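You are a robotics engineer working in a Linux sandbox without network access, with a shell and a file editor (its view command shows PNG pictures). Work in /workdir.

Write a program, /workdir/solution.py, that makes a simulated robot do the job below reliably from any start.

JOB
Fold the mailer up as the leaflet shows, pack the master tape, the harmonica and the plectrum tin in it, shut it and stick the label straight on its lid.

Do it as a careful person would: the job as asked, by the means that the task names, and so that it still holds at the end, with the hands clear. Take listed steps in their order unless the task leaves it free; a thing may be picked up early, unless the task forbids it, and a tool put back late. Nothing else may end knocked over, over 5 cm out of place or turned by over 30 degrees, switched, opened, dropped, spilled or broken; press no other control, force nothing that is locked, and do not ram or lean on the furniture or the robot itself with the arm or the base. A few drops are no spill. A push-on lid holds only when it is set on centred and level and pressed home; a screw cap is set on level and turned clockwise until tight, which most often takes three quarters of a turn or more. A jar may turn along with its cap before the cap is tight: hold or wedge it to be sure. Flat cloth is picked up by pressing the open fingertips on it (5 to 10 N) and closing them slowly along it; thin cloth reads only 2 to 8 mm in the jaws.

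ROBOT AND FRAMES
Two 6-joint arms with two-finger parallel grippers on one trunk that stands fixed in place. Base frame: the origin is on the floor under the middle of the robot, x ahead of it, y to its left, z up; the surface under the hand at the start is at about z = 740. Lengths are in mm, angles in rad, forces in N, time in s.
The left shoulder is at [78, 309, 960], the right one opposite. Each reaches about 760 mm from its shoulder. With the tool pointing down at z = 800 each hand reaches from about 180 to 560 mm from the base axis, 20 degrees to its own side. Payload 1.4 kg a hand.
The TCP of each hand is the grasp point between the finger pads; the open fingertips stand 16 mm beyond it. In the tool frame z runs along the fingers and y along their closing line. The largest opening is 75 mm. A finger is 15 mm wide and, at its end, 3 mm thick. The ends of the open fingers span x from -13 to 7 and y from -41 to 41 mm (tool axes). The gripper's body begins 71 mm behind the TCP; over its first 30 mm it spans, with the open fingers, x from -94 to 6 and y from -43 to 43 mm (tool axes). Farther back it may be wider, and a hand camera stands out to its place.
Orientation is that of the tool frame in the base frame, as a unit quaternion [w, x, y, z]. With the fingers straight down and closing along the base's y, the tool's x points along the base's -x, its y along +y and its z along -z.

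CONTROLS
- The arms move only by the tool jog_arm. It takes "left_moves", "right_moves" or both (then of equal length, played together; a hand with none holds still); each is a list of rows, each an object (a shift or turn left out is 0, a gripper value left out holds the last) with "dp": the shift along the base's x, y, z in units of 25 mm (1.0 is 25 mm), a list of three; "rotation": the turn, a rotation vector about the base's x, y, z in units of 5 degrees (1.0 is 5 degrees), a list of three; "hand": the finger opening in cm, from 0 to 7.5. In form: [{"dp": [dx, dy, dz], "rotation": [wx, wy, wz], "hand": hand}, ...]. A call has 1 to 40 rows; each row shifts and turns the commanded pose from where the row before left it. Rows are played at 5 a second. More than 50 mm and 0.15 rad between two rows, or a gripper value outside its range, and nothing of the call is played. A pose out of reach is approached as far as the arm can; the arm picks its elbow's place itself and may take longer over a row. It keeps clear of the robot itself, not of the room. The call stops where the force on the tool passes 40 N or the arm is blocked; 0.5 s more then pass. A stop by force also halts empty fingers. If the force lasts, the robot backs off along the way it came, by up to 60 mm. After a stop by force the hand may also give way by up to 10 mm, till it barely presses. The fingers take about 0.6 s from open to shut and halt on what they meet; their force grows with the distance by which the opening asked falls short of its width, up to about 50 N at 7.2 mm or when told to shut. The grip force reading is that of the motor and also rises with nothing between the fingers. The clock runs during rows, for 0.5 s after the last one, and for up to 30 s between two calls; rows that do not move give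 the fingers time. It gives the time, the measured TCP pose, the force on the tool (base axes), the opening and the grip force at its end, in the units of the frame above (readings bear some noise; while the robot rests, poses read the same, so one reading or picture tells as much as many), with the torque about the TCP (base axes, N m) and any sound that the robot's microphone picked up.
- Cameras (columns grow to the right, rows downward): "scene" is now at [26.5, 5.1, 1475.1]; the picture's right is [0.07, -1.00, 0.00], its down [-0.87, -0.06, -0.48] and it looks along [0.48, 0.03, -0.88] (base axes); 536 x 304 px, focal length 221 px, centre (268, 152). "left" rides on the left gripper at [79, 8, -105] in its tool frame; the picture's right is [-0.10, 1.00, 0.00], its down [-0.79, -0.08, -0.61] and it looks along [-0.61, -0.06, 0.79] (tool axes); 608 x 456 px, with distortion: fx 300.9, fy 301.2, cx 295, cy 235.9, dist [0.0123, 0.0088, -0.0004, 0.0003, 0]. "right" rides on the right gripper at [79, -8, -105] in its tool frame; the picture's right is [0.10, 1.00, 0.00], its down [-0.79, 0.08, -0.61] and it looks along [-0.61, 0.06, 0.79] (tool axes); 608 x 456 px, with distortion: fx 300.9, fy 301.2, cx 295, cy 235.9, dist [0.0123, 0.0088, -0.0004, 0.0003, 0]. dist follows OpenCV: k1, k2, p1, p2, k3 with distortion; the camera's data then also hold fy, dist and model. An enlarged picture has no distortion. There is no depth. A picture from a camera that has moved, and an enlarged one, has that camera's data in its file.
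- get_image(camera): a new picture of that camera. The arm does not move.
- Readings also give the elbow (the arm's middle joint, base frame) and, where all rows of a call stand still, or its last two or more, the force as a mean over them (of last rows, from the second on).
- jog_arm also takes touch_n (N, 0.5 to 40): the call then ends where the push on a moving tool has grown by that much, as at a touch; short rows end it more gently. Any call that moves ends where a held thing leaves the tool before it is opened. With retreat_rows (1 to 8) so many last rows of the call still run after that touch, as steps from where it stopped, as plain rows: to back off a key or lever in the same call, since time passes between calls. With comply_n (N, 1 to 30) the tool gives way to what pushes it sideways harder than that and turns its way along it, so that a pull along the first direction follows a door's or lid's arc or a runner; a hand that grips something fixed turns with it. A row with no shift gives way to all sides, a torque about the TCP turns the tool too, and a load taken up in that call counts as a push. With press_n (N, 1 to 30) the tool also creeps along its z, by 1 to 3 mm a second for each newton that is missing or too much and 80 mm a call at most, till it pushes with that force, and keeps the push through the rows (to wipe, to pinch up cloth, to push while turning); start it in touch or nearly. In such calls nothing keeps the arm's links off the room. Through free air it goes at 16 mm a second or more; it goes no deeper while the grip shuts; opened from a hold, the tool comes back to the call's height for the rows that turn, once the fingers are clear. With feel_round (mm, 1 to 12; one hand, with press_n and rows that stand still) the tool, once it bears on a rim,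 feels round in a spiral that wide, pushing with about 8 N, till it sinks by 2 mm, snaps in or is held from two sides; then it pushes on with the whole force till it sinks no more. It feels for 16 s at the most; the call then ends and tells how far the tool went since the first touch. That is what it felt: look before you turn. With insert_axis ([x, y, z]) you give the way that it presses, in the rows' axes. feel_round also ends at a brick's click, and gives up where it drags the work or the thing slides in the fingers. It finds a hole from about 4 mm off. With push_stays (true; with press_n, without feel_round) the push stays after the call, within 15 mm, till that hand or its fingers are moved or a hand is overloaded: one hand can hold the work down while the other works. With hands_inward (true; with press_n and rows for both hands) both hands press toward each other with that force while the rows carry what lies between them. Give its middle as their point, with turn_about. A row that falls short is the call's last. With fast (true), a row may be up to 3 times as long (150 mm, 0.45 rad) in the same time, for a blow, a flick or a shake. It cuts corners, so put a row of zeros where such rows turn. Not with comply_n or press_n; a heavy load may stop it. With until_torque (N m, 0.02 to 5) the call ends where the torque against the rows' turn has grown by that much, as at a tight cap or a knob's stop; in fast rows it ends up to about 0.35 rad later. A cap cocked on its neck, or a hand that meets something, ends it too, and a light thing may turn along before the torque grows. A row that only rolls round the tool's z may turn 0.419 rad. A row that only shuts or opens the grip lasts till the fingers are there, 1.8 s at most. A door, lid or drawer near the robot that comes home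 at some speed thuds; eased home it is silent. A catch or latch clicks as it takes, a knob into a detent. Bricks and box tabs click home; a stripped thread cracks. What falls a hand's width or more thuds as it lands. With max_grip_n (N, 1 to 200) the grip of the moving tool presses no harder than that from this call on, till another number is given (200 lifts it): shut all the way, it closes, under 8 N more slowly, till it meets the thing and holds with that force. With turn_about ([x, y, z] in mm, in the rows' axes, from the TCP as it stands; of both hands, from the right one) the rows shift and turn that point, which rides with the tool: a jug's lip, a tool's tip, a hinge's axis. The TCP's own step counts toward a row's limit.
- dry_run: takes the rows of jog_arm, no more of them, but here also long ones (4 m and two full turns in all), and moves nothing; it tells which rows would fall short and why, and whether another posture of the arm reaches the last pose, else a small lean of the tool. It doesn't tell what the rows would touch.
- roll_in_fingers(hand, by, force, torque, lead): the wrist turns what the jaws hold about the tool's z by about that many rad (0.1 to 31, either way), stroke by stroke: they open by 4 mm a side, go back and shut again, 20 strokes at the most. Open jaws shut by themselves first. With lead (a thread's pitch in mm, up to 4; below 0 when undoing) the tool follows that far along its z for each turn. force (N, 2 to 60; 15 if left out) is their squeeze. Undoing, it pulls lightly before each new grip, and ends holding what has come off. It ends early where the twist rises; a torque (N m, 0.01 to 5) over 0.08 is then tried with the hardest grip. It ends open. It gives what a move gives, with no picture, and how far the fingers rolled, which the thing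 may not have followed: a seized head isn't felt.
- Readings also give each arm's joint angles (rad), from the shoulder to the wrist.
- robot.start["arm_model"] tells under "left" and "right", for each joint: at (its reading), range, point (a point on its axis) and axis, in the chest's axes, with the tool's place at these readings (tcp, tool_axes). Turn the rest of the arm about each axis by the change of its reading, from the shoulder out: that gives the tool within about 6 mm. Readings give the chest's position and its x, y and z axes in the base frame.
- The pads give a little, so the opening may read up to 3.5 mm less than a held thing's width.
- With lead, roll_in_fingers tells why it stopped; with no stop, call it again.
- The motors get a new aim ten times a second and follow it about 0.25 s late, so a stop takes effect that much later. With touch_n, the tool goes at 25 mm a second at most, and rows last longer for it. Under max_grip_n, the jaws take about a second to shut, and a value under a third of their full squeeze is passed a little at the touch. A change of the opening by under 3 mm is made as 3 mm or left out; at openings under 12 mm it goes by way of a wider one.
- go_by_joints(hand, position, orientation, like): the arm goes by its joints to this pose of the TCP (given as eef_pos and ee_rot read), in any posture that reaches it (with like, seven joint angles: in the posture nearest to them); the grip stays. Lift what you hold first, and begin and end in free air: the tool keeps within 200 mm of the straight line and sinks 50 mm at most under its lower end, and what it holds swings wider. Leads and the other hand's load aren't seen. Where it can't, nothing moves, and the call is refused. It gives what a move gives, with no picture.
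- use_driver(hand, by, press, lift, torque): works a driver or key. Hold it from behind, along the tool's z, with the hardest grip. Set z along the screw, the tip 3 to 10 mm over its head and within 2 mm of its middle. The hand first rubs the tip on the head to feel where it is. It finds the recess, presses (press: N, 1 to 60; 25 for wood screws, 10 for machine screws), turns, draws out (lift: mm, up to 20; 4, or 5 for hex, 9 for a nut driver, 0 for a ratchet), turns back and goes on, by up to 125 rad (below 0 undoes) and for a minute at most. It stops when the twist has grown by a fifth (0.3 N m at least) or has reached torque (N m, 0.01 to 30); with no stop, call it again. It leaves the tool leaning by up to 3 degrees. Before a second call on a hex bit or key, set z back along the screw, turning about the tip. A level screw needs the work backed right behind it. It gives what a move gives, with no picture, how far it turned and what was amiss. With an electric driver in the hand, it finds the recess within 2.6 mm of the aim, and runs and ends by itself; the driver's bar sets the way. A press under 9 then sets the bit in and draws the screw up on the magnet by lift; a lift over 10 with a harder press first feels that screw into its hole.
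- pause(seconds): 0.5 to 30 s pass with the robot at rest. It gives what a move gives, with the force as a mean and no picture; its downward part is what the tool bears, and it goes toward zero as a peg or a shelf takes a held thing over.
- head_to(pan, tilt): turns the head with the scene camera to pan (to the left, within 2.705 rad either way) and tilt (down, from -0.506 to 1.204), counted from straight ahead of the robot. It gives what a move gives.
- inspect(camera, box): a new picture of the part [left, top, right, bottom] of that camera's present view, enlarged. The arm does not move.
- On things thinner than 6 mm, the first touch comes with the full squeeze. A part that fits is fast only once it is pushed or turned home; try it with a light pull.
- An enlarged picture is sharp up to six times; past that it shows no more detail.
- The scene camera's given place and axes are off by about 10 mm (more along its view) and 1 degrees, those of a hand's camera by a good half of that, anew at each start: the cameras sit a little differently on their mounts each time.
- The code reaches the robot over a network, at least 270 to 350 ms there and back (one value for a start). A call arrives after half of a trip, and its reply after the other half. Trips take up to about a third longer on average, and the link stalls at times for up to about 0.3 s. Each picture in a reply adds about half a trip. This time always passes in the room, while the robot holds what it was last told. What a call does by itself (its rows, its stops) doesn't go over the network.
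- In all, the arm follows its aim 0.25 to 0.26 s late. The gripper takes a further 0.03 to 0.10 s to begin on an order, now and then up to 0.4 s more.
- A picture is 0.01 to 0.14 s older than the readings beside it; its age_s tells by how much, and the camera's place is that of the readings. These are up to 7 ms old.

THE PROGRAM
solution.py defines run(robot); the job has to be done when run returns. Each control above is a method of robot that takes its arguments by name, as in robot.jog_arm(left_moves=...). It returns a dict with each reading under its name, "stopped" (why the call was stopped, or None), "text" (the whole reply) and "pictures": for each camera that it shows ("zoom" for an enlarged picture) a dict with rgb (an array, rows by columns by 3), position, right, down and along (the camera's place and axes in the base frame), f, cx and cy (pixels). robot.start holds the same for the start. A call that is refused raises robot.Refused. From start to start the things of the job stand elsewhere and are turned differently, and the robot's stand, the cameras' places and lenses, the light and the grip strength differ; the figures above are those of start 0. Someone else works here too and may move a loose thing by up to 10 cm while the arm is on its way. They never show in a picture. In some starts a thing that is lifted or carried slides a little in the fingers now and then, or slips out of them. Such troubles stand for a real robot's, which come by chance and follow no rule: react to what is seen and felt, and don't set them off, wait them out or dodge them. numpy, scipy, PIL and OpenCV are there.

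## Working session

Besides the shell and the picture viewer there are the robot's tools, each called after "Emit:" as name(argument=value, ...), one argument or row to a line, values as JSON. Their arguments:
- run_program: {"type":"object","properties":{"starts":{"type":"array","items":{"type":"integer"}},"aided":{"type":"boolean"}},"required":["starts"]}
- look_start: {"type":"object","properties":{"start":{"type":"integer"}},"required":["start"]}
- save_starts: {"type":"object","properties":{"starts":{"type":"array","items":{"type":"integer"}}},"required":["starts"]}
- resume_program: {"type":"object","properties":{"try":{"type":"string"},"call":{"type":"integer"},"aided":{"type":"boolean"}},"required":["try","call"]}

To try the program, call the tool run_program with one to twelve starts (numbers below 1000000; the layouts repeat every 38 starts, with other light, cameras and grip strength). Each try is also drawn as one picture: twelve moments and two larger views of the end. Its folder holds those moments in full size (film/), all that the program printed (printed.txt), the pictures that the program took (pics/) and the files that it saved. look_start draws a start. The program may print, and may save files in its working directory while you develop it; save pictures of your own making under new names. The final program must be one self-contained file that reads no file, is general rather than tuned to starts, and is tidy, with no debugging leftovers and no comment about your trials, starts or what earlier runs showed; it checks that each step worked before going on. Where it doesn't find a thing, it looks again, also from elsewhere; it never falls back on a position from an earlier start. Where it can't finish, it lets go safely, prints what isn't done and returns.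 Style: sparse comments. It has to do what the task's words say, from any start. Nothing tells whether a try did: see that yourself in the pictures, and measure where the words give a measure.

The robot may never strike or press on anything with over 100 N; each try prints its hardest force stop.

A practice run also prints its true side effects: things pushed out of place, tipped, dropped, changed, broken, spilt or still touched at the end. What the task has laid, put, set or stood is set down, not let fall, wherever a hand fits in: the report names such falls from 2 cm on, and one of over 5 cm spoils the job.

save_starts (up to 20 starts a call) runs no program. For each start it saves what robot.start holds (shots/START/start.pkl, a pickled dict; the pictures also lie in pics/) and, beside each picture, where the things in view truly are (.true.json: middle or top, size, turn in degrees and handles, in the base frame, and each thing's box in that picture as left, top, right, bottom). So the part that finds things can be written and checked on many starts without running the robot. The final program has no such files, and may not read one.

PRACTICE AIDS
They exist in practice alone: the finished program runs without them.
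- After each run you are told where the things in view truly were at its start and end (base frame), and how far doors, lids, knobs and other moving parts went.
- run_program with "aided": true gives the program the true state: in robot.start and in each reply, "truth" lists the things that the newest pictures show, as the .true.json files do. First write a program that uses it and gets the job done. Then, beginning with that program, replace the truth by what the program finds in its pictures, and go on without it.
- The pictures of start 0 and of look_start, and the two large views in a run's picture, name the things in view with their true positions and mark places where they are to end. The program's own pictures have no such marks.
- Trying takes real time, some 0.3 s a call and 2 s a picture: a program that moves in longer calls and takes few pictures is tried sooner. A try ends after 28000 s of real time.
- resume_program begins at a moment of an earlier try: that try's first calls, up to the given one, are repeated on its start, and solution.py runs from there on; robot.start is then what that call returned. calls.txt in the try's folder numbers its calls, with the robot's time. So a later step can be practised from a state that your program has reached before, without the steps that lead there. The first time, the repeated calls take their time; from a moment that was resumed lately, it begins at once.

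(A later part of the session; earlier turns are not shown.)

Emit:
resume_program(
  try="008_start21",
  call=48,
  aided=true,
)

```text
start 21: the program ran to its end; ended at 159 s after 51 calls; force stops 0; side effects: post box is still touched; picture: runs/013_start21/film.png
truly, at the start (base frame, mm): mailer middle [402.0, -11.0, 741.0], turned -102.0 degrees; master tape middle [550.0, -368.0, 752.0], turned 83.0 degrees; mailer inside top [406.0, -12.0, 743.0], turned -102.0 degrees; harmonica middle [455.0, -352.0, 753.0], turned 76.0 degrees; plectrum tin middle [369.0, -336.0, 752.0], turned 86.0 degrees; label middle [439.0, 334.0, 815.0], turned -97.0 degrees; label feeder middle [476.0, 329.0, 777.0], turned -97.0 degrees; mailer left inner wall middle [443.0, 181.0, 741.0], turned to 0.0 degrees (shut 90.0, open 0.0); purple post tray middle [463.0, -353.0, 746.0], turned 80.0 degrees; mailer left wall top middle [435.0, 144.0, 741.0], turned to 0.0 degrees (shut 90.0, open 0.0); mailer left front ear middle [335.0, 111.0, 741.0], turned to -0.0 degrees (shut 90.0, open 0.0); mailer left outer wall middle [427.0, 106.0, 741.0], turned to -0.0 degrees (shut 90.0, open 0.0); mailer right inner wall middle [362.0, -203.0, 741.0], turned to 0.0 degrees (shut 90.0, open 0.0); mailer front wall middle [313.0, 8.0, 741.0], turned to 0.0 degrees (shut 90.0, open 0.0); mailer left back ear middle [513.0, 74.0, 741.0], turned to 0.0 degrees (shut 90.0, open 0.0)
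truly, at the end (base frame, mm): mailer middle [402.0, -11.0, 741.0], turned -102.0 degrees; master tape middle [550.0, -368.0, 752.0], turned 83.0 degrees; mailer inside top [406.0, -12.0, 743.0], turned -102.0 degrees; label middle [439.0, 334.0, 815.0], turned -97.0 degrees; mailer back wall middle [492.0, -30.0, 741.0], turned to 0.0 degrees (shut 90.0, open 0.0); mailer left back ear middle [513.0, 73.0, 742.0], turned to 0.0 degrees (shut 90.0, open 0.0); mailer left outer wall middle [427.0, 106.0, 741.0], turned to 0.0 degrees (shut 90.0, open 0.0); mailer front wall middle [313.0, 8.0, 742.0], turned to -0.0 degrees (shut 90.0, open 0.0); mailer right back ear middle [469.0, -132.0, 742.0], turned to 0.0 degrees (shut 90.0, open 0.0); mailer right front ear middle [292.0, -95.0, 742.0], turned to -0.0 degrees (shut 90.0, open 0.0); mailer right outer wall middle [378.0, -127.0, 742.0], turned to 0.0 degrees (shut 90.0, open 0.0); mailer left wall top middle [435.0, 144.0, 742.0], turned to -0.0 degrees (shut 90.0, open 0.0); mailer lid middle [581.0, -48.0, 742.0], turned to -0.0 degrees (shut 90.0, open 0.0); mailer left front ear middle [335.0, 111.0, 741.0], turned to 0.0 degrees (shut 90.0, open 0.0); mailer left lid wing middle [601.0, 48.0, 741.0], turned to 0.0 degrees (shut 90.0, open 0.0); mailer left inner wall middle [442.0, 181.0, 742.0], turned to -0.0 degrees (shut 90.0, open 0.0)
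truly, parts that move: mailer left inner wall turns from 90 (shut) to 0 (open) degrees: 0 at the start, 0 to 0 on the way, -0 at the end; mailer left wall top turns from 90 (shut) to 0 (open) degrees: 0 at the start, 0 to 0 on the way, -0 at the end; mailer left front ear turns from 90 (shut) to 0 (open) degrees: -0 at the start, -0 to -0 on the way, 0 at the end; mailer left outer wall turns from 90 (shut) to 0 (open) degrees: -0 at the start, -0 to -0 on the way, 0 at the end; mailer right inner wall turns from 90 (shut) to 0 (open) degrees: 0 at the start, 0 to 0 on the way, 0 at the end; mailer front wall turns from 90 (shut) to 0 (open) degrees: 0 at the start, 0 to 0 on the way, -0 at the end; mailer left back ear turns from 90 (shut) to 0 (open) degrees: 0 at the start, 0 to 0 on the way, 0 at the end; mailer right wall top turns from 90 (shut) to 0 (open) degrees: 0 at the start, 0 to 0 on the way, -0 at the end
```

```bash
cd /workdir; d=$(ls -d runs/* | tail -1); cut -c1-150 $d/log.txt
```

```text
TRIAL -12 0 4 8 [402.0, -11.0, 741.0] -102.0
  TEXT 52 right hand out of reach, approached as far as the arm can: row 2 (row 2: the arm would meet the other arm; short by 5.0 mm and 0.052 rad)
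a 53 corner [  39.6 -135.7    0.3] lag [-1.3  3.6 -2.1  1.5 -3.5 -1.8] F [0.  0.3 0.5]
  TEXT 54 right hand out of reach, approached as far as the arm can: row 2 (row 2: the arm would meet the other arm; short by 17.0 mm and 0.052 rad)
push 54 corner [  38.1 -124.3   -0.8] lag [-2.8  3.4 -4.6 -0.6  1.5 -3.1] F [ 2.6 -4.1  0.7]
  TEXT 55 right hand out of reach, approached as far as the arm can: row 1 (row 1: the arm would meet the other arm; short by 3.0 mm and 0.017 rad)
push 55 corner [  38.6 -124.5   -0.7] lag [-3.3  3.8 -5.   1.1 -1.2 -3.1] F [ 2.6 -3.   1.9]
  TEXT 56 right hand out of reach, approached as far as the arm can: row 1 (row 1: the arm would meet the other arm; short by 7.0 mm and 0.0 rad)
up 56 corner [  39.5 -124.8   -2. ] lag [-3.5 -1.2 -6.   4.2 -1.  -3.5] F [ 2.4 -2.9  1.9]
{}
TRIAL -4 0 4 8 [402.0, -11.0, 741.0] -102.0
a 59 corner [  39.7 -145.5   -5.1] lag [-2.7  1.5 -0.5 -0.3 -2.7 -1.8] F [ 1.2  0.8 21.8]
push 60 corner [  41.8 -140.3   -4.3] lag [-4.2  1.4 -2.9 -3.1  3.3 -4.9] F [ 1.6 -6.1 18.6]
push 61 corner [  41.1 -141.3   -4.3] lag [-3.  -1.2 -2.  -2.8 -0.4 -3. ] F [-1.2 -1.5 13.3]
up 62 corner [  41.6 -140.7   -3. ] lag [-3.1 -3.3 -3.3  1.7 -0.1 -3. ] F [-0.5 -1.7  3.8]
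{}
TRIAL -12 0 8 8 [402.0, -11.0, 741.0] -102.0
a 65 corner [  39.8 -147.3   -5.2] lag [-2.2  2.1 -1.6  0.8 -2.  -2.6] F [ 0.9  1.9 21.2]
push 66 corner [  41.8 -141.8   -5. ] lag [-3.9  1.5 -3.4 -3.4  3.9 -4.4] F [ 1.5 -5.5 19. ]
push 67 corner [  41.7 -141.8   -4.7] lag [-3.2 -1.  -3.1 -4.8  4.3 -3.5] F [-1.3 -3.  13.5]
up 68 corner [  42.1 -141.6   -3.6] lag [-3.5 -2.9 -4.6 -0.2  4.3 -3.6] F [-1.4 -4.5  4.7]
{}
TRIAL -4 0 8 8 [402.0, -11.0, 741.0] -102.0
a 71 corner [  39.8 -146.8   -5.2] lag [-2.7  1.4 -0.4 -0.4 -2.2 -1.7] F [ 0.7  0.9 23.2]
push 72 corner [  41.9 -141.6   -4.4] lag [-4.1  1.  -2.3 -4.4  3.8 -5. ] F [ 1.8 -6.4 20.1]
push 73 corner [  42.3 -141.9   -4.5] lag [-3.6 -1.  -1.3 -4.1  3.8 -3.7] F [-0.6 -3.5 16.5]
up 74 corner [  42.4 -141.1   -3.1] lag [-3.8 -3.2 -4.2  0.2  3.7 -3.9] F [ 0.7 -5.1  4.4]
{}
TRIAL -8 20 5 8 [402.0, -11.0, 741.0] -102.0
a 77 corner [  45.2 -146.3   -7.6] lag [-2.4  1.9 -1.4 -0.  -3.3 -2.3] F [ 8.8  1.5 31.4]
push 78 corner [  46.3 -140.1   -5.2] lag [-4.   1.6 -3.  -4.7  2.7 -4. ] F [ 7.4 -6.4 29.1]
push 79 corner [  45.1 -142.9   -5.2] lag [-2.9 -0.2 -2.1 -4.7  0.9 -3.1] F [ 4.7 -0.6 24.1]
up 80 corner [  45.9 -142.    -3.3] lag [-3.2 -3.4 -3.7  0.1  0.3 -3.4] F [-0.8 -1.2  4.9]
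{}
TRIAL -8 -20 5 8 [402.0, -11.0, 741.0] -102.0
a 83 corner [  35.3 -145.8   -3.8] lag [-2.6  2.  -1.   0.6 -1.6 -1.3] F [-3.1 -0.1 17.2]
push 84 corner [  35.7 -140.6   -3.8] lag [-4.1  0.9 -1.8 -3.1  4.4 -4.6] F [-2.4 -4.9 15.4]
push 85 corner [  35.5 -141.8   -4.5] lag [-3.  -1.  -0.3 -2.5  1.6 -2.8] F [-6.2 -1.  13.5]
up 86 corner [  37.  -141.7   -1.6] lag [-3.1 -2.7 -3.1  1.6  2.4 -2.9] F [-5.1 -1.4  3.8]
{}
TRIAL -25 0 5 8 [402.0, -11.0, 741.0] -102.0
  TEXT 88 right hand out of reach, approached as far as the arm can: row 4 (row 4: the arm would meet the other arm; short by 5.0 mm and 0.105 rad)
  TEXT 89 right hand out of reach, approached as far as the arm can: row 1 (row 1: the arm would meet the other arm; short by 5.0 mm and 0.0 rad)
a 89 corner [  40.7 -144.1   -1.2] lag [-4.5  2.7 -0.7 -0.3 -7.7 -5. ] F [-2.5  1.5  4.2]
  TEXT 90 right hand out of reach, approached as far as the arm can: row 1 (row 1: the arm would meet the other arm; short by 25.0 mm and 0.087 rad)
push 90 corner [  40.7 -144.1   -1.2] lag [-6.7  2.3 -3.2 -4.5 -1.2 -6.9] F [-2.4  1.9  2.8]
push 91 corner [  39.5 -147.2   -1.9] lag [-5.3  2.8 -1.4 -3.2 -3.1 -4.9] F [-1.5  7.8  6.3]
up 92 corner [  47.  -169.7   22.3] lag [-7.   0.5 -4.1 -4.6 -0.3 -5.9] F [-0.3  0.  -1.2]
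{}
TRIAL 4 0 3 15 [402.0, -11.0, 741.0] -102.0
  TEXT 94 right hand out of reach, approached as far as the arm can: row 5 (row 5: the arm would meet the robot's body; short by 2.0 mm and 0.105 rad)
  TEXT 95 right hand out of reach, approached as far as the arm can: row 2 (row 2: the arm would meet the robot's body; short by 21.0 mm and 0.052 rad
a 95 corner [  55.9 -195.    33.5] lag [ -4.9   3.8   4.3 -16.5   7.7  -5.9] F [-1.9  0.1  0.2]
push 96 corner [  59.6 -159.8   34. ] lag [ -5.    3.8   3.7 -18.6   7.1  -7.2] F [-0.2 -0.2 -1. ]
  TEXT 97 right hand out of reach, approached as far as the arm can: row 2 (row 2: the arm would meet the robot's body; short by 23.0 mm and 0.035 rad
push 97 corner [  54.  -184.3   32.4] lag [ -2.7   2.7   6.2 -17.2   3.8  -3.2] F [-2.3  1.1 -0.1]
up 98 corner [  37.3 -178.2   64.3] lag [ -3.1   1.7   6.6 -16.    5.2  -3.6] F [ 0.5  0.  -0.9]
{}
```

```bash
cd /workdir && ls && wc -l *.py && cat kin.py model.py
```

```text
__pycache__
an1.pkl
an1.py
an2.py
an3.py
an4.py
an5.py
an6.py
arm.py
dev.py
dev2.py
draw.py
kin.py
model.py
mont.py
pics
rect.py
rig.py
runs
shots
solution.py
start0
start21.py
view
   20 an1.py
   25 an2.py
   14 an3.py
   12 an4.py
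   11 an5.py
   10 an6.py
  116 arm.py
   68 dev.py
   49 dev2.py
    7 draw.py
   95 kin.py
  183 model.py
   19 mont.py
   23 rect.py
  269 rig.py
   30 solution.py
    6 start21.py
  957 total
import numpy as np
from scipy.spatial.transform import Rotation as Rot

SIDE = {'left': 1, 'right': -1}
Q_LOW = np.array([-2.583, -1.536, 0.035, -1.536, 0.035, -2.059])
Q_HIGH = np.array([3.019, 2.059, 3.054, 1.536, 3.107, 2.059])


def unit(v):
    v = np.asarray(v, float)
    return v / np.linalg.norm(v)


def rot(axis, deg):
    return Rot.from_rotvec(unit(axis) * np.radians(deg)).as_matrix()


def rx(a):
    c, s = np.cos(a), np.sin(a)
    return np.array([[1, 0, 0], [0, c, -s], [0, s, c]])


def ry(a):
    c, s = np.cos(a), np.sin(a)
    return np.array([[c, 0, s], [0, 1, 0], [-s, 0, c]])


def rz(a):
    c, s = np.cos(a), np.sin(a)
    return np.array([[c, -s, 0], [s, c, 0], [0, 0, 1]])


def pose(p, R=None):
    T = np.eye(4)
    T[:3, 3] = p
    if R is not None:
        T[:3, :3] = R
    return T


def apply(T, p):
    return np.asarray(p, float) @ T[:3, :3].T + T[:3, 3]


def inv(T):
    return pose(-T[:3, :3].T @ T[:3, 3], T[:3, :3].T)


def rotvec(R):
    return Rot.from_matrix(R).as_rotvec()


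def turn(v):
    return Rot.from_rotvec(v).as_matrix()


def tool_axes(z, x):
    z = unit(z)
    x = unit(np.asarray(x, float) - z * np.dot(x, z))
    return np.column_stack([x, np.cross(z, x), z])


def chain(hand, q):
    """Joint points, joint axes and the tool pose for six joint angles."""
    s = SIDE[hand]
    steps = [((60, 300 * s, 960), rz, -s * q[0], (0, 0, -s)),
             ((20, 0, 0), ry, q[1], (0, 1, 0)),
             ((0, 0, 264), ry, q[2] - np.pi / 2, (0, 1, 0)),
             ((245, 0, 60), ry, q[3] - np.pi / 2, (0, 1, 0)),
             ((0, 0, -74), rx, s * (q[4] - np.pi / 2), (s, 0, 0)),
             ((0, 0, -35.3), rz, s * q[5], (0, 0, s))]
    p, R, points, axes = np.zeros(3), np.eye(3), [], []
    for shift, f, angle, axis in steps:
        p = p + R @ shift
        R = R @ f(angle)
        points.append(p)
        axes.append(R @ axis)
    return np.array(points), np.array(axes), pose(p + R @ (-44, 0, -131), R @ np.diag([-1., 1, -1]))


def ik(hand, T):
    """Joint angles for a tool pose and the margin (rad) to the nearest limit."""
    s = SIDE[hand]
    w = apply(T, (-44, 0, -166.3)) - (60, 300 * s, 960)
    heading = np.arctan2(w[1], w[0])
    M = rz(-heading) @ T[:3, :3] @ np.diag([-1., 1, -1])
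    pitch, yaw, roll = np.arctan2(M[0, 2], M[2, 2]), -np.arcsin(np.clip(M[1, 2], -1, 1)), np.arctan2(M[1, 0], M[1, 1])
    a, b = np.hypot(w[0], w[1]) - 20 + 74 * np.sin(pitch), w[2] + 74 * np.cos(pitch)
    fore, d = np.hypot(245, 60), np.hypot(a, b)
    c = (d * d - 264 ** 2 - fore ** 2) / (2 * 264 * fore)
    bend = np.arccos(np.clip(c, -1, 1))
    q1 = np.arctan2(a, b) - np.arctan2(fore * np.sin(bend), 264 + fore * np.cos(bend))
    q2 = bend + np.arctan2(60, 245)
    q = np.array([-s * heading, q1, q2, pitch + np.pi - q1 - q2, np.pi / 2 + s * yaw, s * roll])
    return q, min((q - Q_LOW).min(), (Q_HIGH - q).min(), bend if c < 1 else 1 - c)
import cv2
from scipy.ndimage import map_coordinates
from kin import *


def mirrored(points, sx=1, sy=1):
    return [(x * sx, y * sy) for x, y in points]


def both_sides(half):
    return half + mirrored(half[::-1], -1)


def both_ends(half):
    return half + mirrored(half[::-1], 1, -1)


def make_panels():
    """name: (parent, point on the crease, axis of the crease, outline); x to the right, y toward the lid."""
    panels = {
        'floor': (None, None, None, both_sides([(83.3, -56.5), (83.3, 56.5)])),
        'front': ('floor', (0, -56.5), (-1, 0), both_sides([(80, -56.5), (80, -127.4), (11, -127.4), (9.5, -122), (5.5, -118)])),
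        'back': ('floor', (0, 56.5), (1, 0), both_sides([(80, 56.5), (80, 127.2)])),
        'lid': ('back', (0, 127.2), (1, 0), both_sides([(72.3, 127.2), (72.3, 237.2)])),
        'tuck': ('lid', (0, 237.2), (1, 0), both_sides([(67, 237.2), (67, 278), (64.5, 288), (59, 295), (52, 299.5), (43, 301.3)]))}
    ear = [(80, 59.2), (127.5, 59.2), (131.7, 63.5), (131.7, 109.5), (106.5, 123.5), (80, 125.4)]
    wing = [(72.3, 129.5), (83, 130.5), (93, 134.5), (105, 143), (118, 157), (133.2, 175.5), (133.2, 208), (72.3, 229.5)]
    for s, n in ((-1, 'L'), (1, 'R')):
        for name, parent, x, outline in (
                ('outer', 'floor', 83.3, both_ends([(83.3, 56.5), (91, 57.9), (154.3, 57.9)])),
                ('top', 'outer' + n, 154.3, both_ends([(154.3, 53.7), (161.1, 53.6)])),
                ('inner', 'top' + n, 161.1, both_ends([(161.1, 53.6), (228.7, 50.8)])),
                ('fear', 'front', 80, mirrored(ear, 1, -1)), ('bear', 'back', 80, ear), ('wing', 'lid', 72.3, wing)):
            panels[name + n] = (parent, (s * x, 0), (0, -s), mirrored(outline, s))
    return panels


PANELS = make_panels()
CARD = 1.0


def panel_poses(angles):
    out = {'floor': pose((0, 0, CARD))}
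    for name, (parent, point, axis, _) in PANELS.items():
        if parent:
            a = np.radians(angles.get(name, 0))
            R = rx(a * axis[0]) if axis[0] else ry(a * axis[1])
            p = np.array([*point, 0.])
            out[name] = out[parent] @ pose(p - R @ p, R)
    return out


def make_samples(step=4):
    out = {}
    for name, (_, _, _, outline) in PANELS.items():
        a = np.array(outline, float)
        b = np.roll(a, -1, 0)
        way = np.sign(np.sum(a[:, 0] * b[:, 1] - a[:, 1] * b[:, 0]))
        rows = []
        for p, q in zip(a, b):
            n = int(np.linalg.norm(q - p) / step)
            d = unit(q - p)
            rows += [(*(p + (q - p) * (i + .5) / n), 0, *d * way, 0) for i in range(n)]
        out[name] = np.array(rows)
    return out


SAMPLES = make_samples()


class View:
    def __init__(self, pic):
        self.rgb = pic['rgb']
        self.T = pose(pic['position'], np.column_stack([pic['right'], pic['down'], pic['along']]))
        self.T[:3, :3] = Rot.from_matrix(self.T[:3, :3]).as_matrix()
        self.f = np.array([pic['f'], pic.get('fy', pic['f'])])
        self.c = np.array([pic['cx'], pic['cy']]) - .5
        self.k = pic.get('dist', [0, 0, 0, 0, 0])
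        self.size = self.rgb.shape[1::-1]
        smooth = cv2.GaussianBlur(self.rgb.astype('f4'), (0, 0), .8)
        r, g, b = np.moveaxis(smooth, -1, 0)
        self.smooth = smooth
        self.chroma = (g + b) / 2 - r
        self.teal = (self.chroma > .09 * (r + g + b) + 2) & (g - r > .09 * (r + g + b) + 2) & (b - r > .4 * (g - r))

    def project(self, points, T=None):
        c = apply(inv(self.T if T is None else T), points)
        xy = c[..., :2] / np.maximum(c[..., 2:], 10)
        r2 = np.minimum(np.sum(xy ** 2, -1, keepdims=True), 4)
        k1, k2, p1, p2 = self.k[:4]
        skew = 2 * xy * (xy @ (p2, p1))[..., None] + r2 * (p2, p1)
        return (xy * (1 + k1 * r2 + k2 * r2 ** 2) + skew) * self.f + self.c

    def rays(self, pixels):
        xy = (np.asarray(pixels, float) - self.c) / self.f
        r2 = np.sum(xy ** 2, -1, keepdims=True)
        xy = xy / (1 + self.k[0] * r2 + self.k[1] * r2 ** 2)
        return np.concatenate([xy, np.ones_like(r2)], -1) @ self.T[:3, :3].T

    def on_level(self, pixels, z):
        d = self.rays(pixels)
        return self.T[:3, 3] + d * ((z - self.T[2, 3]) / d[..., 2:])

    def sample(self, image, pixels, order=1):
        return map_coordinates(image, [pixels[..., 1], pixels[..., 0]], order=order, mode='nearest')

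    def inside(self, pixels, margin=2):
        return np.all((pixels > margin) & (pixels < np.array(self.size) - 1 - margin), -1)


def silhouette(view, box, angles, T=None):
    mask = np.zeros(view.size[::-1], np.uint8)
    for name, P in panel_poses(angles).items():
        outline = np.array([(x, y, 0) for x, y in PANELS[name][3]])
        uv = view.project(apply(box @ P, outline), T)
        cv2.fillPoly(mask, [np.round(uv * 8).astype(np.int32)], 1, shift=3)
    return mask


def find_edges(view, box, angles, reach, T=None, names=None):
    """Points of the model's outline, and where the teal ends beside each of them in the picture."""
    mask = silhouette(view, box, angles, T)
    found = {}
    steps = np.arange(-reach - 3, reach + 3.1, .5)
    for name, P in panel_poses(angles).items():
        if names and name not in names:
            continue
        s = SAMPLES[name]
        uv = view.project(apply(box @ P, s[:, :3]), T)
        d = view.project(apply(box @ P, s[:, :3] + s[:, 3:]), T) - uv
        n = d[:, ::-1] * (1, -1) / (np.linalg.norm(d, axis=1, keepdims=True) + 1e-9)
        a, b = (view.sample(mask, uv + k * n, 0).astype(int) for k in (2.5, -2.5))
        n = n * (b - a)[:, None]
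        ok = (a != b) & view.inside(uv) & (view.sample(mask, uv + 6 * n, 0) == 0)
        if not ok.any():
            continue
        line = uv[ok, None] + steps[:, None] * n[ok, None]
        chroma, teal = view.sample(view.chroma, line), view.sample(view.teal.astype('f4'), line) > .5
        fall = (chroma[:, 4:-8] - chroma[:, 8:-4])
        good = teal[:, :-12] & ~teal[:, 12:] & view.inside(line[:, 12:]) & view.inside(line[:, :-12])
        if view.hidden is not None:
            good &= view.sample(view.hidden, line[:, 12:], 0) == 0
        i = np.argmax(fall * good / (1 + (steps[6:-6] / reach) ** 2), 1).clip(1, fall.shape[1] - 2)
        j = np.arange(len(i))
        lo, mid, hi = fall[j, i - 1], fall[j, i], fall[j, i + 1]
        shift = steps[6:-6][i] + .25 * np.clip((lo - hi) / np.minimum(lo - 2 * mid + hi, -1e-3), -2, 2)
        keep = good[j, i] & (mid > 3)
        found[name] = (s[ok][keep, :3], n[ok][keep], (uv[ok] + shift[:, None] * n[ok])[keep], ok.sum())
    return found


def edge_errors(view, box, angles, edges, T=None):
    poses = panel_poses(angles)
    out = [np.sum((view.project(apply(box @ poses[name], p), T) - uv) * n, 1) for name, (p, n, uv, _) in edges.items()]
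    return np.concatenate(out + [np.zeros(0)])


def fit(views, state, sigma, reaches=(16, 10, 6, 4, 3, 3), names=None):
    """Robust fit of parameters x; state(x) gives the box pose, its angles and the camera poses."""
    sigma = np.asarray(sigma, float)
    x = np.zeros(len(sigma))
    for reach in reaches:
        box, angles, cams = state(x * sigma)
        edges = [find_edges(v, box, angles, reach, T, names) for v, T in zip(views, cams)]

        def errors(y):
            box, angles, cams = state(y * sigma)
            return np.concatenate([edge_errors(v, box, angles, e, T) for v, e, T in zip(views, edges, cams)])
        for _ in range(3):
            e = errors(x)
            J = np.column_stack([(errors(x + .01 * d) - e) * 100 for d in np.eye(len(x))])
            w = .1 / (1 + (e / (reach / 3)) ** 2) ** 2 * (3 / reach) ** 2
            H = J.T @ (J * w[:, None]) + np.eye(len(x))
            x = x - np.linalg.solve(H, J.T @ (w * e) + x)
    e = errors(x)
    total = sum(v[3] for d in edges for v in d.values())
    return x * sigma, np.linalg.inv(H) * np.outer(sigma, sigma), int(np.sum(np.abs(e) < 1.5)), total


def nudge(x):
    return pose(x[:3], turn(np.radians(x[3:6])))

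View.hidden = None
```

```bash
cd /workdir && cat arm.py rig.py
```

```text
from model import *

TABLE = 740.
HANDS = ('left', 'right')
FRICTION = np.radians([.38, 1.3, .9, .6, .65, .65])
STIFFNESS = np.array([80., 80., 80., 10., 10., 10.])
FINGER = [(16, -4, 2.5), (-8, -28, 6), (-35, -54, 19), (-49, -78, 27), (-51, -93, 28), (-66, -93, 28)]
TIP = np.array([1., 0, 16])
MODEL_MEAN = np.r_[np.zeros(18), 0, 0, .08, .3, .3, .1, -.15, -.08, -.03, 0, -.05, -.07]
MODEL_SIGMA = np.r_[[10] * 3, 1, 1, 1.5, 1.5, 1, 1, 3, 2, 2, [4] * 3, [.5] * 3, .02, .05, .08, .15, .15, .1, [.1] * 6]


def block(x, y, z):
    return np.array([(a, b, c) for a in x for b in y for c in z], float)


def hand_parts(opening):
    """Convex pieces of the gripper and its camera, in the tool frame."""
    parts = []
    for s in (-1, 1):
        cuts = [block((x, 6), (s * opening / 2, s * (opening / 2 + t)), (z,)) for z, x, t in FINGER]
        parts += [np.vstack(pair) for pair in zip(cuts, cuts[1:])]
    return parts + [block((-94, 6), (-44, 44), (-66, -86)), block((-73, -15), (-29, 29), (-86, -140)),
                    block((-94, -70), (-16, 16), (-86, -104)), block((-20, 70), (-12, 12), (-113, -123)),
                    block((66, 98), (-22, 22), (-102, -134))]


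def gravity_torque(points, axes, T):
    masses = ((1, (points[1] + points[2]) / 2, 1.4), (2, (points[2] + points[3]) / 2, 1.), (3, points[4], .45),
              (4, points[5], .4), (5, apply(T, (-30, 0, -100)), .8))
    out = np.zeros(6)
    for last, c, m in masses:
        d = c - points[:last + 1]
        out[:last + 1] += .00981 * m * (d[:, 0] * axes[:last + 1, 1] - d[:, 1] * axes[:last + 1, 0])
    return out


def between(A, B, t):
    return pose(A[:3, 3] + t * (B[:3, 3] - A[:3, 3]), turn(t * rotvec(B[:3, :3] @ A[:3, :3].T)) @ A[:3, :3])


def gap(A, B):
    return np.linalg.norm(A[:3, 3] - B[:3, 3]), np.degrees(np.linalg.norm(rotvec(A[:3, :3] @ B[:3, :3].T)))


def read_pose(reply, hand):
    w = reply[hand + '_ee_rot']
    return pose(reply[hand + '_eef_pos'], Rot.from_quat([*w[1:], w[0]]).as_matrix())


class Arm:
    """One arm: what its motors read, where that truly puts the hand, and what to command."""

    def __init__(self, hand, reply):
        self.hand, self.side = hand, SIDE[hand]
        self.model = MODEL_MEAN.copy()
        self.command = read_pose(reply, hand)
        self.read(reply)
        self.grip = self.opening
        self.way = np.zeros(6)
        self.aim = self.at
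        self.push = np.zeros(3)
        self.sightings, self.fingers = [], None

    def read(self, reply):
        self.q = ik(self.hand, read_pose(reply, self.hand))[0]
        self.lag = ik(self.hand, self.command)[0] - self.q
        self.opening = reply[self.hand + '_opening']
        self.felt = np.array(reply.get(self.hand + '_mean force', reply[self.hand + '_wrist_force']))

    def true_pose(self, q, way, model=None):
        m = self.model if model is None else model
        off = m[6:12] + m[18:24] * gravity_torque(*chain(self.hand, q)) + m[24:] * way
        centre = pose((380, 0, 800))
        return centre @ nudge(m[:6]) @ inv(centre) @ chain(self.hand, q + np.radians(off))[2]

    @property
    def slack(self):
        return np.clip(np.degrees(self.lag) / .4, -1, 1)

    @property
    def at(self):
        return self.true_pose(self.q, self.slack)

    def joints_for(self, T, way=0):
        N = T
        for _ in range(3):
            q, margin = ik(self.hand, N)
            N = N @ inv(self.true_pose(q, way)) @ T if margin > -.3 and np.allclose(chain(self.hand, q)[2], N, atol=1) else N
        return ik(self.hand, N)

    def margin(self, T):
        return self.joints_for(T)[1]

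    def yielding(self, q, force):
        """How far each motor has to be driven past q for the fingertips to push with this force."""
        points, axes, T = chain(self.hand, q)
        return np.cross(axes, apply(T, TIP) - points) @ force / 1000 / STIFFNESS

    def rows(self, poses, pushes):
        """Commanded poses that lead the friction, so that the hand itself follows the given ones."""
        out, last = [], self.q
        for T, push in zip(poses, pushes):
            q = self.joints_for(T, self.way)[0]
            self.way = np.clip(self.way + (q - last) / np.radians(.12), -1, 1)
            last = q
            u = np.clip(q + FRICTION * self.way + self.yielding(q, push), Q_LOW + .004, Q_HIGH - .004)
            out.append(chain(self.hand, u)[2])
        return out

    def links(self):
        points, _, _ = chain(self.hand, self.q)
        shift = self.at[:3, 3] - chain(self.hand, self.q)[2][:3, 3]
        ball = np.vstack([np.eye(3), -np.eye(3), block(*[(-.58, .58)] * 3)])
        return [np.vstack([points[i] + shift + r * ball, points[i + 1] + shift + r * ball])
                for i, r in ((1, 50), (2, 62), (3, 62), (4, 50))]
from arm import *
from scipy.optimize import least_squares

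DOWN = np.array([0, 0, -1.])
UP = -DOWN


class Failed(Exception):
    pass


def log(*a):
    pass


class Rig:
    """Motion and pictures, in a frame in which the table top is level at z = TABLE."""

    def __init__(self, robot):
        self.robot, self.reply = robot, robot.start
        self.left, self.right = self.arms = [Arm(h, robot.start) for h in HANDS]
        self.head = View(robot.start['pictures']['scene'])
        self.head_fix = np.eye(4)
        self.mounts = {a.hand: inv(read_pose(robot.start, a.hand)) @ View(robot.start['pictures'][a.hand]).T for a in self.arms}

    def call(self, name, **arguments):
        return getattr(self.robot, name)(**arguments)

    def move(self, goals, speed=30, spin=7, grip=None, push=None, rest=0, **options):
        """Lead the arms through lists of true poses; speed and spin are in mm and degrees a row."""
        grip, push = grip or {}, push or {}
        goals = {a: [g] if isinstance(g, np.ndarray) else list(g) for a, g in goals.items()}
        for a in (*grip, *push):
            goals.setdefault(a, [a.aim])
        paths = {a: [] for a in goals}
        for i in range(max(map(len, goals.values()))):
            legs = {a: (a.aim, g[min(i, len(g) - 1)]) for a, g in goals.items()}
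            n = int(np.ceil(max(.5, *(max(np.array(gap(*leg)) / (speed, spin)) for leg in legs.values())) - 1e-6))
            for a, (A, B) in legs.items():
                paths[a] += [between(A, B, (k + 1) / n) for k in range(n)]
                a.aim = B
        plans = {}
        for a, path in paths.items():
            old, a.push = a.push, np.array(push.get(a, a.push), float)
            pushes = [old + (a.push - old) * min(1, (k + 1) / min(3, len(path))) for k in range(len(path))]
            plans[a] = a.rows(path, pushes)
            a.grip = grip.get(a, a.grip)
        return self.play(plans, {a: grip[a] for a in grip}, rest, **options)

    def play(self, plans, grip, rest=0, **options):
        rows = {a: [] for a in plans}
        for step in zip(*plans.values()):
            n = int(max(max(np.array(gap(a.command, T)) / (49, 8.5)) for a, T in zip(plans, step))) + 1
            for a, T in zip(plans, step):
                row = {'dp': ((T[:3, 3] - a.command[:3, 3]) / 25 / n).tolist(),
                       'rotation': (np.degrees(rotvec(T[:3, :3] @ a.command[:3, :3].T)) / 5 / n).tolist()}
                rows[a] += [row] * n
                a.command = T
        for a in rows:
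            rows[a] += [{}] * rest
            if a in grip:
                rows[a][0] = dict(rows[a][0], hand=float(np.clip(grip[a], 0, 75)) / 10)
        for i in range(0, len(rows[a]), 40):
            self.reply = self.call('jog_arm', **{a.hand + '_moves': r[i:i + 40] for a, r in rows.items()}, **options)
            if self.reply['stopped']:
                break
        for a in self.arms:
            if self.reply['stopped'] and a in plans:
                a.command = read_pose(self.reply, a.hand)
            a.read(self.reply)
            if self.reply['stopped'] and a in plans:
                a.aim, a.way, a.push = a.at, np.zeros(6), np.zeros(3)
        return self.reply['stopped']

    def swing(self, goals, **options):
        """Go straight in joint space."""
        paths = {}
        for a, T in goals.items():
            q0, q1 = ik(a.hand, a.aim)[0], ik(a.hand, T)[0]
            paths[a] = [chain(a.hand, q0 + (q1 - q0) * t)[2] for t in np.linspace(0, 1, 5)[1:]]
        return self.move(paths, **{'speed': 45, 'spin': 8, **options})

    def settle(self, *arms, within=1., tries=3):
        """Work off what the joints' friction has left of the way to the aim."""
        for _ in range(tries):
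            plans = {}
            for a in arms:
                if np.linalg.norm(apply(a.at, TIP) - apply(a.aim, TIP)) > within:
                    short = a.joints_for(a.aim, a.slack)[0] - a.q
                    stuck = np.abs(short) < np.radians(.06)
                    drive = np.where(a.lag * short > 0, np.maximum(np.abs(a.lag), .8 * FRICTION), .8 * FRICTION)
                    a.way = np.where(stuck, a.way, np.sign(short))
                    plans[a] = [chain(a.hand, a.q + np.where(stuck, .7 * a.lag, short + np.sign(short) * drive))[2]]
            if not plans:
                break
            self.play(plans, {}, rest=1)

    def look(self, camera, box=None):
        if box is None:
            reply = self.call('get_image', camera=camera)
        else:
            reply = self.call('inspect', camera=camera, box=[float(b) for b in box])
        view = View(next(iter(reply['pictures'].values())))
        if camera == 'scene':
            view.T = view.T @ self.head_fix
        else:
            a = self.arms[HANDS.index(camera)]
            view.T = self.camera(a)
        hidden = np.zeros(view.size[::-1], np.uint8)
        for a in self.arms:
            parts = [apply(a.at, p) for p in hand_parts(a.opening)]
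            for p in parts[:-3] if a.hand == camera else parts + a.links():
                if apply(inv(view.T), p)[:, 2].min() > 5:
                    cv2.fillConvexPoly(hidden, cv2.convexHull(view.project(p).clip(-5e3, 5e3).astype(np.int32)), 1)
        view.hidden = cv2.dilate(hidden, np.ones((9, 9), np.uint8))
        return view

    def camera(self, a, model=None):
        m = a.model if model is None else model
        return a.true_pose(a.q, a.slack, m) @ nudge(m[12:18]) @ self.mounts[a.hand]

    def zoom(self, points, margin=10):
        """An enlarged picture from the head that holds these points."""
        uv = self.head.project(np.array(points), self.head.T @ self.head_fix)
        lo, hi = uv.min(0) - margin, uv.max(0) + margin
        return self.look('scene', [*np.maximum(lo, 0), *np.minimum(hi, self.head.size)])


def level(x, y, yaw, z=TABLE):
    return pose((x, y, z), rz(np.radians(yaw)))


def yaw_of(T):
    return np.degrees(np.arctan2(T[1, 0], T[0, 0]))


def wrap(angle, period=360):
    return (angle + period / 2) % period - period / 2


def park_pose(a):
    return pose((250, 440 * a.side, 1000), tool_axes(DOWN, (-1, 0, 0)))


def find_blank(view):
    """Coarse pose of the flat blank, and the share of it that shows teal."""
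    step = 5
    X, Y = np.meshgrid(np.arange(-100, 1100, step), np.arange(-750, 750, step))
    uv = view.project(np.stack([X, Y, 0 * X + TABLE], -1))
    teal = view.sample(view.teal.astype('f4'), uv) * view.inside(uv)
    known = view.inside(uv) & (view.sample(view.hidden, uv, 0) == 0)
    score = np.where(known, 2 * teal - 1, 0).astype('f4')
    best = (-1e9,)
    for yaw in range(0, 360, 4):
        shape = np.zeros((131, 131), np.uint8)
        for _, _, _, outline in PANELS.values():
            p = np.array(outline) @ rz(np.radians(yaw))[:2, :2].T / step + 65
            cv2.fillPoly(shape, [np.round(p * 8).astype(np.int32)], 1, shift=3)
        _, value, _, (i, j) = cv2.minMaxLoc(cv2.matchTemplate(score, shape.astype('f4'), cv2.TM_CCORR))
        best = max(best, (value / shape.sum(), X[0, i + 65], Y[j + 65, 0], yaw))
    return level(*best[1:]), best[0]


def outline_points(box, angles, names=None):
    return np.vstack([apply(box @ P, [(x, y, 0) for x, y in PANELS[n][3]])
                      for n, P in panel_poses(angles).items() if not names or n in names])


def calibrate_head(rig, box):
    """Fit the head camera and the flat blank to each other."""
    points = outline_points(box, {})
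    uv = rig.head.project(points)
    lo, hi = np.maximum(uv.min(0) - 8, 0), np.minimum(uv.max(0) + 8, rig.head.size)
    mid = (lo[1] + hi[1]) / 2
    views = [rig.look('scene', (lo[0], top, hi[0], bottom)) for top, bottom in ((lo[1], mid), (mid, hi[1]))]
    x, _, good, total = fit(views, lambda x: (box @ level(*x[:3], 0), {}, [v.T @ nudge(x[3:]) for v in views]),
                            [30, 30, 10, 6, 6, 10, .7, .7, .7], (30, 20, 12, 8, 5, 3, 3))
    log('head', x, good, total)
    if good < .6 * total or good < 150:
        return None
    rig.head_fix = rig.head_fix @ nudge(x[3:])
    return box @ level(*x[:3], 0)


def viewing_pose(target, distance, R):
    return pose(np.array(target) - R @ (np.array([79, 0, -105]) + distance * np.array([-.61, 0, .79])), R)


def sight_blank(rig, a, box):
    view = rig.look(a.hand)
    A = view.T @ inv(rig.mounts[a.hand])
    wide = len(a.sightings) < 2
    x, C, good, total = fit([view], lambda x: (box, {}, [A @ nudge(x) @ rig.mounts[a.hand]]), [12] * 3 + [4] * 3,
                            (40, 30, 20, 10, 6, 4, 3, 3) if wide else (24, 14, 8, 4, 3, 3))
    log('sight', a.hand, x, good, total)
    if good > .6 * total and good > 90:
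        a.sightings.append((a.q, a.slack, A @ nudge(x), np.linalg.cholesky(C + np.diag([.3] * 3 + [.07] * 3) ** 2)))
        refit_arm(rig, a)


def sight_fingers(rig, a):
    """Find the open fingertips in the hand's own picture: that ties the camera to them."""
    view = rig.look(a.hand, (165, 160, 425, 290))
    points, ways = [], []
    for s in (-1, 1):
        edge = np.array([(6, 5.7, -6), (6, 2.5, 14.5), (6, 1.8, 16), (6, 0, 16), (-4, 0, 16), (-24, 0, -4)])
        edge = (edge + (0, a.opening / 2, 0)) * (1, s, 1)
        for i, n in ((0, 8), (2, 3), (3, 4), (4, 8)):
            points += [edge[i] + (edge[i + 1] - edge[i]) * t for t in np.linspace(.2, .8, n)]
            ways += [unit(edge[i + 1] - edge[i]) * s] * n
    points, ways = np.array(points), np.array(ways)
    light = np.log(view.smooth.sum(-1) + 20)
    x = a.model[12:18].copy()

    def pixels(x, p=points):
        return view.project(p, nudge(x) @ rig.mounts[a.hand])
    for reach in (30, 16, 8, 4):
        uv = pixels(x)
        d = pixels(x, points + ways) - uv
        n = d[:, ::-1] * (-1, 1) / np.linalg.norm(d, axis=1, keepdims=True)
        steps = np.arange(-reach - 2, reach + 2.1, .5)
        profile = view.sample(light, uv[:, None] + steps[:, None] * n[:, None])
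        rise = np.minimum(profile[:, 6:-2] - profile[:, 2:-6], 1) * (profile[:, :-8] < np.median(profile[:, 0]) + .3)
        seen, keep = uv + steps[4:-4][rise.argmax(1), None] * n, rise.max(1) > .12
        x = least_squares(lambda x: np.r_[np.sum((pixels(x) - seen) * n, 1)[keep] / 2, (x - a.model[12:18]) / ([4] * 3 + [.3] * 3)],
                          x, loss='cauchy', f_scale=reach / 6).x
    keep &= np.abs(np.sum((pixels(x) - seen) * n, 1)) < 2.5
    log('fingers', a.hand, x - a.model[12:18], keep.sum(), len(keep))
    if keep.mean() > .7:
        a.fingers = (view.f, view.c, points[keep], seen[keep], n[keep])
        refit_arm(rig, a)


def refit_arm(rig, a):
    def errors(y):
        m = MODEL_MEAN + y * MODEL_SIGMA
        out = [y]
        if a.fingers:
            f, c, points, seen, n = a.fingers
            p = apply(inv(nudge(m[12:18]) @ rig.mounts[a.hand]), points)
            out.append(np.sum((p[:, :2] / p[:, 2:] * f + c - seen) * n, 1) / 4)
        for q, way, seen, L in a.sightings:
            E = inv(seen) @ a.true_pose(q, way, m) @ nudge(m[12:18])
            out.append(np.linalg.solve(L, np.r_[E[:3, 3], np.degrees(rotvec(E[:3, :3]))]))
        return np.concatenate(out)
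    before = a.at
    result = least_squares(errors, (a.model - MODEL_MEAN) / MODEL_SIGMA, loss='soft_l1', f_scale=2.5, max_nfev=6)
    a.model = MODEL_MEAN + result.x * MODEL_SIGMA
    a.aim = a.at @ inv(before) @ a.aim
    return result.cost


def calibrate_arm(rig, a, box):
    """Look at the flat blank from many postures and fit the arm's errors."""
    centre = apply(box, (0, 30, 0))
    heading = np.degrees(np.arctan2(centre[1] - 300 * a.side, centre[0] - 60))
    for lean, tilt, roll, distance in ((0, 0, 0, 300), (10, 30, -50, 240), (-35, 20, -80, 230), (-40, -30, 10, 200),
                                       (0, -35, 70, 230), (-25, 10, 95, 220), (5, 40, 30, 230), (-5, -10, -30, 190),
                                       (-45, 35, 40, 210), (-20, -35, -70, 230)):
        for shrink in (1, .8, .6, .4):
            R = rot(UP, heading) @ rot((0, 1, 0), lean * shrink) @ rot((1, 0, 0), tilt * shrink) @ rot(UP, roll * shrink)
            T = viewing_pose(centre, distance, R @ tool_axes(DOWN, (-1, 0, 0)))
            T[2, 3] += max(0, TABLE + 110 - min(apply(T, p)[:, 2].min() for p in hand_parts(0)))
            if ik(a.hand, T)[1] > .1 and (T[:3, :3] @ (-.61, 0, .79))[2] < -.55:
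                rig.swing({a: T}, grip={a: 0}, rest=1)
                sight_blank(rig, a, box)
                break
    if len(a.sightings) < 5:
        raise Failed('the %s hand could not see the blank well enough' % a.hand)
```

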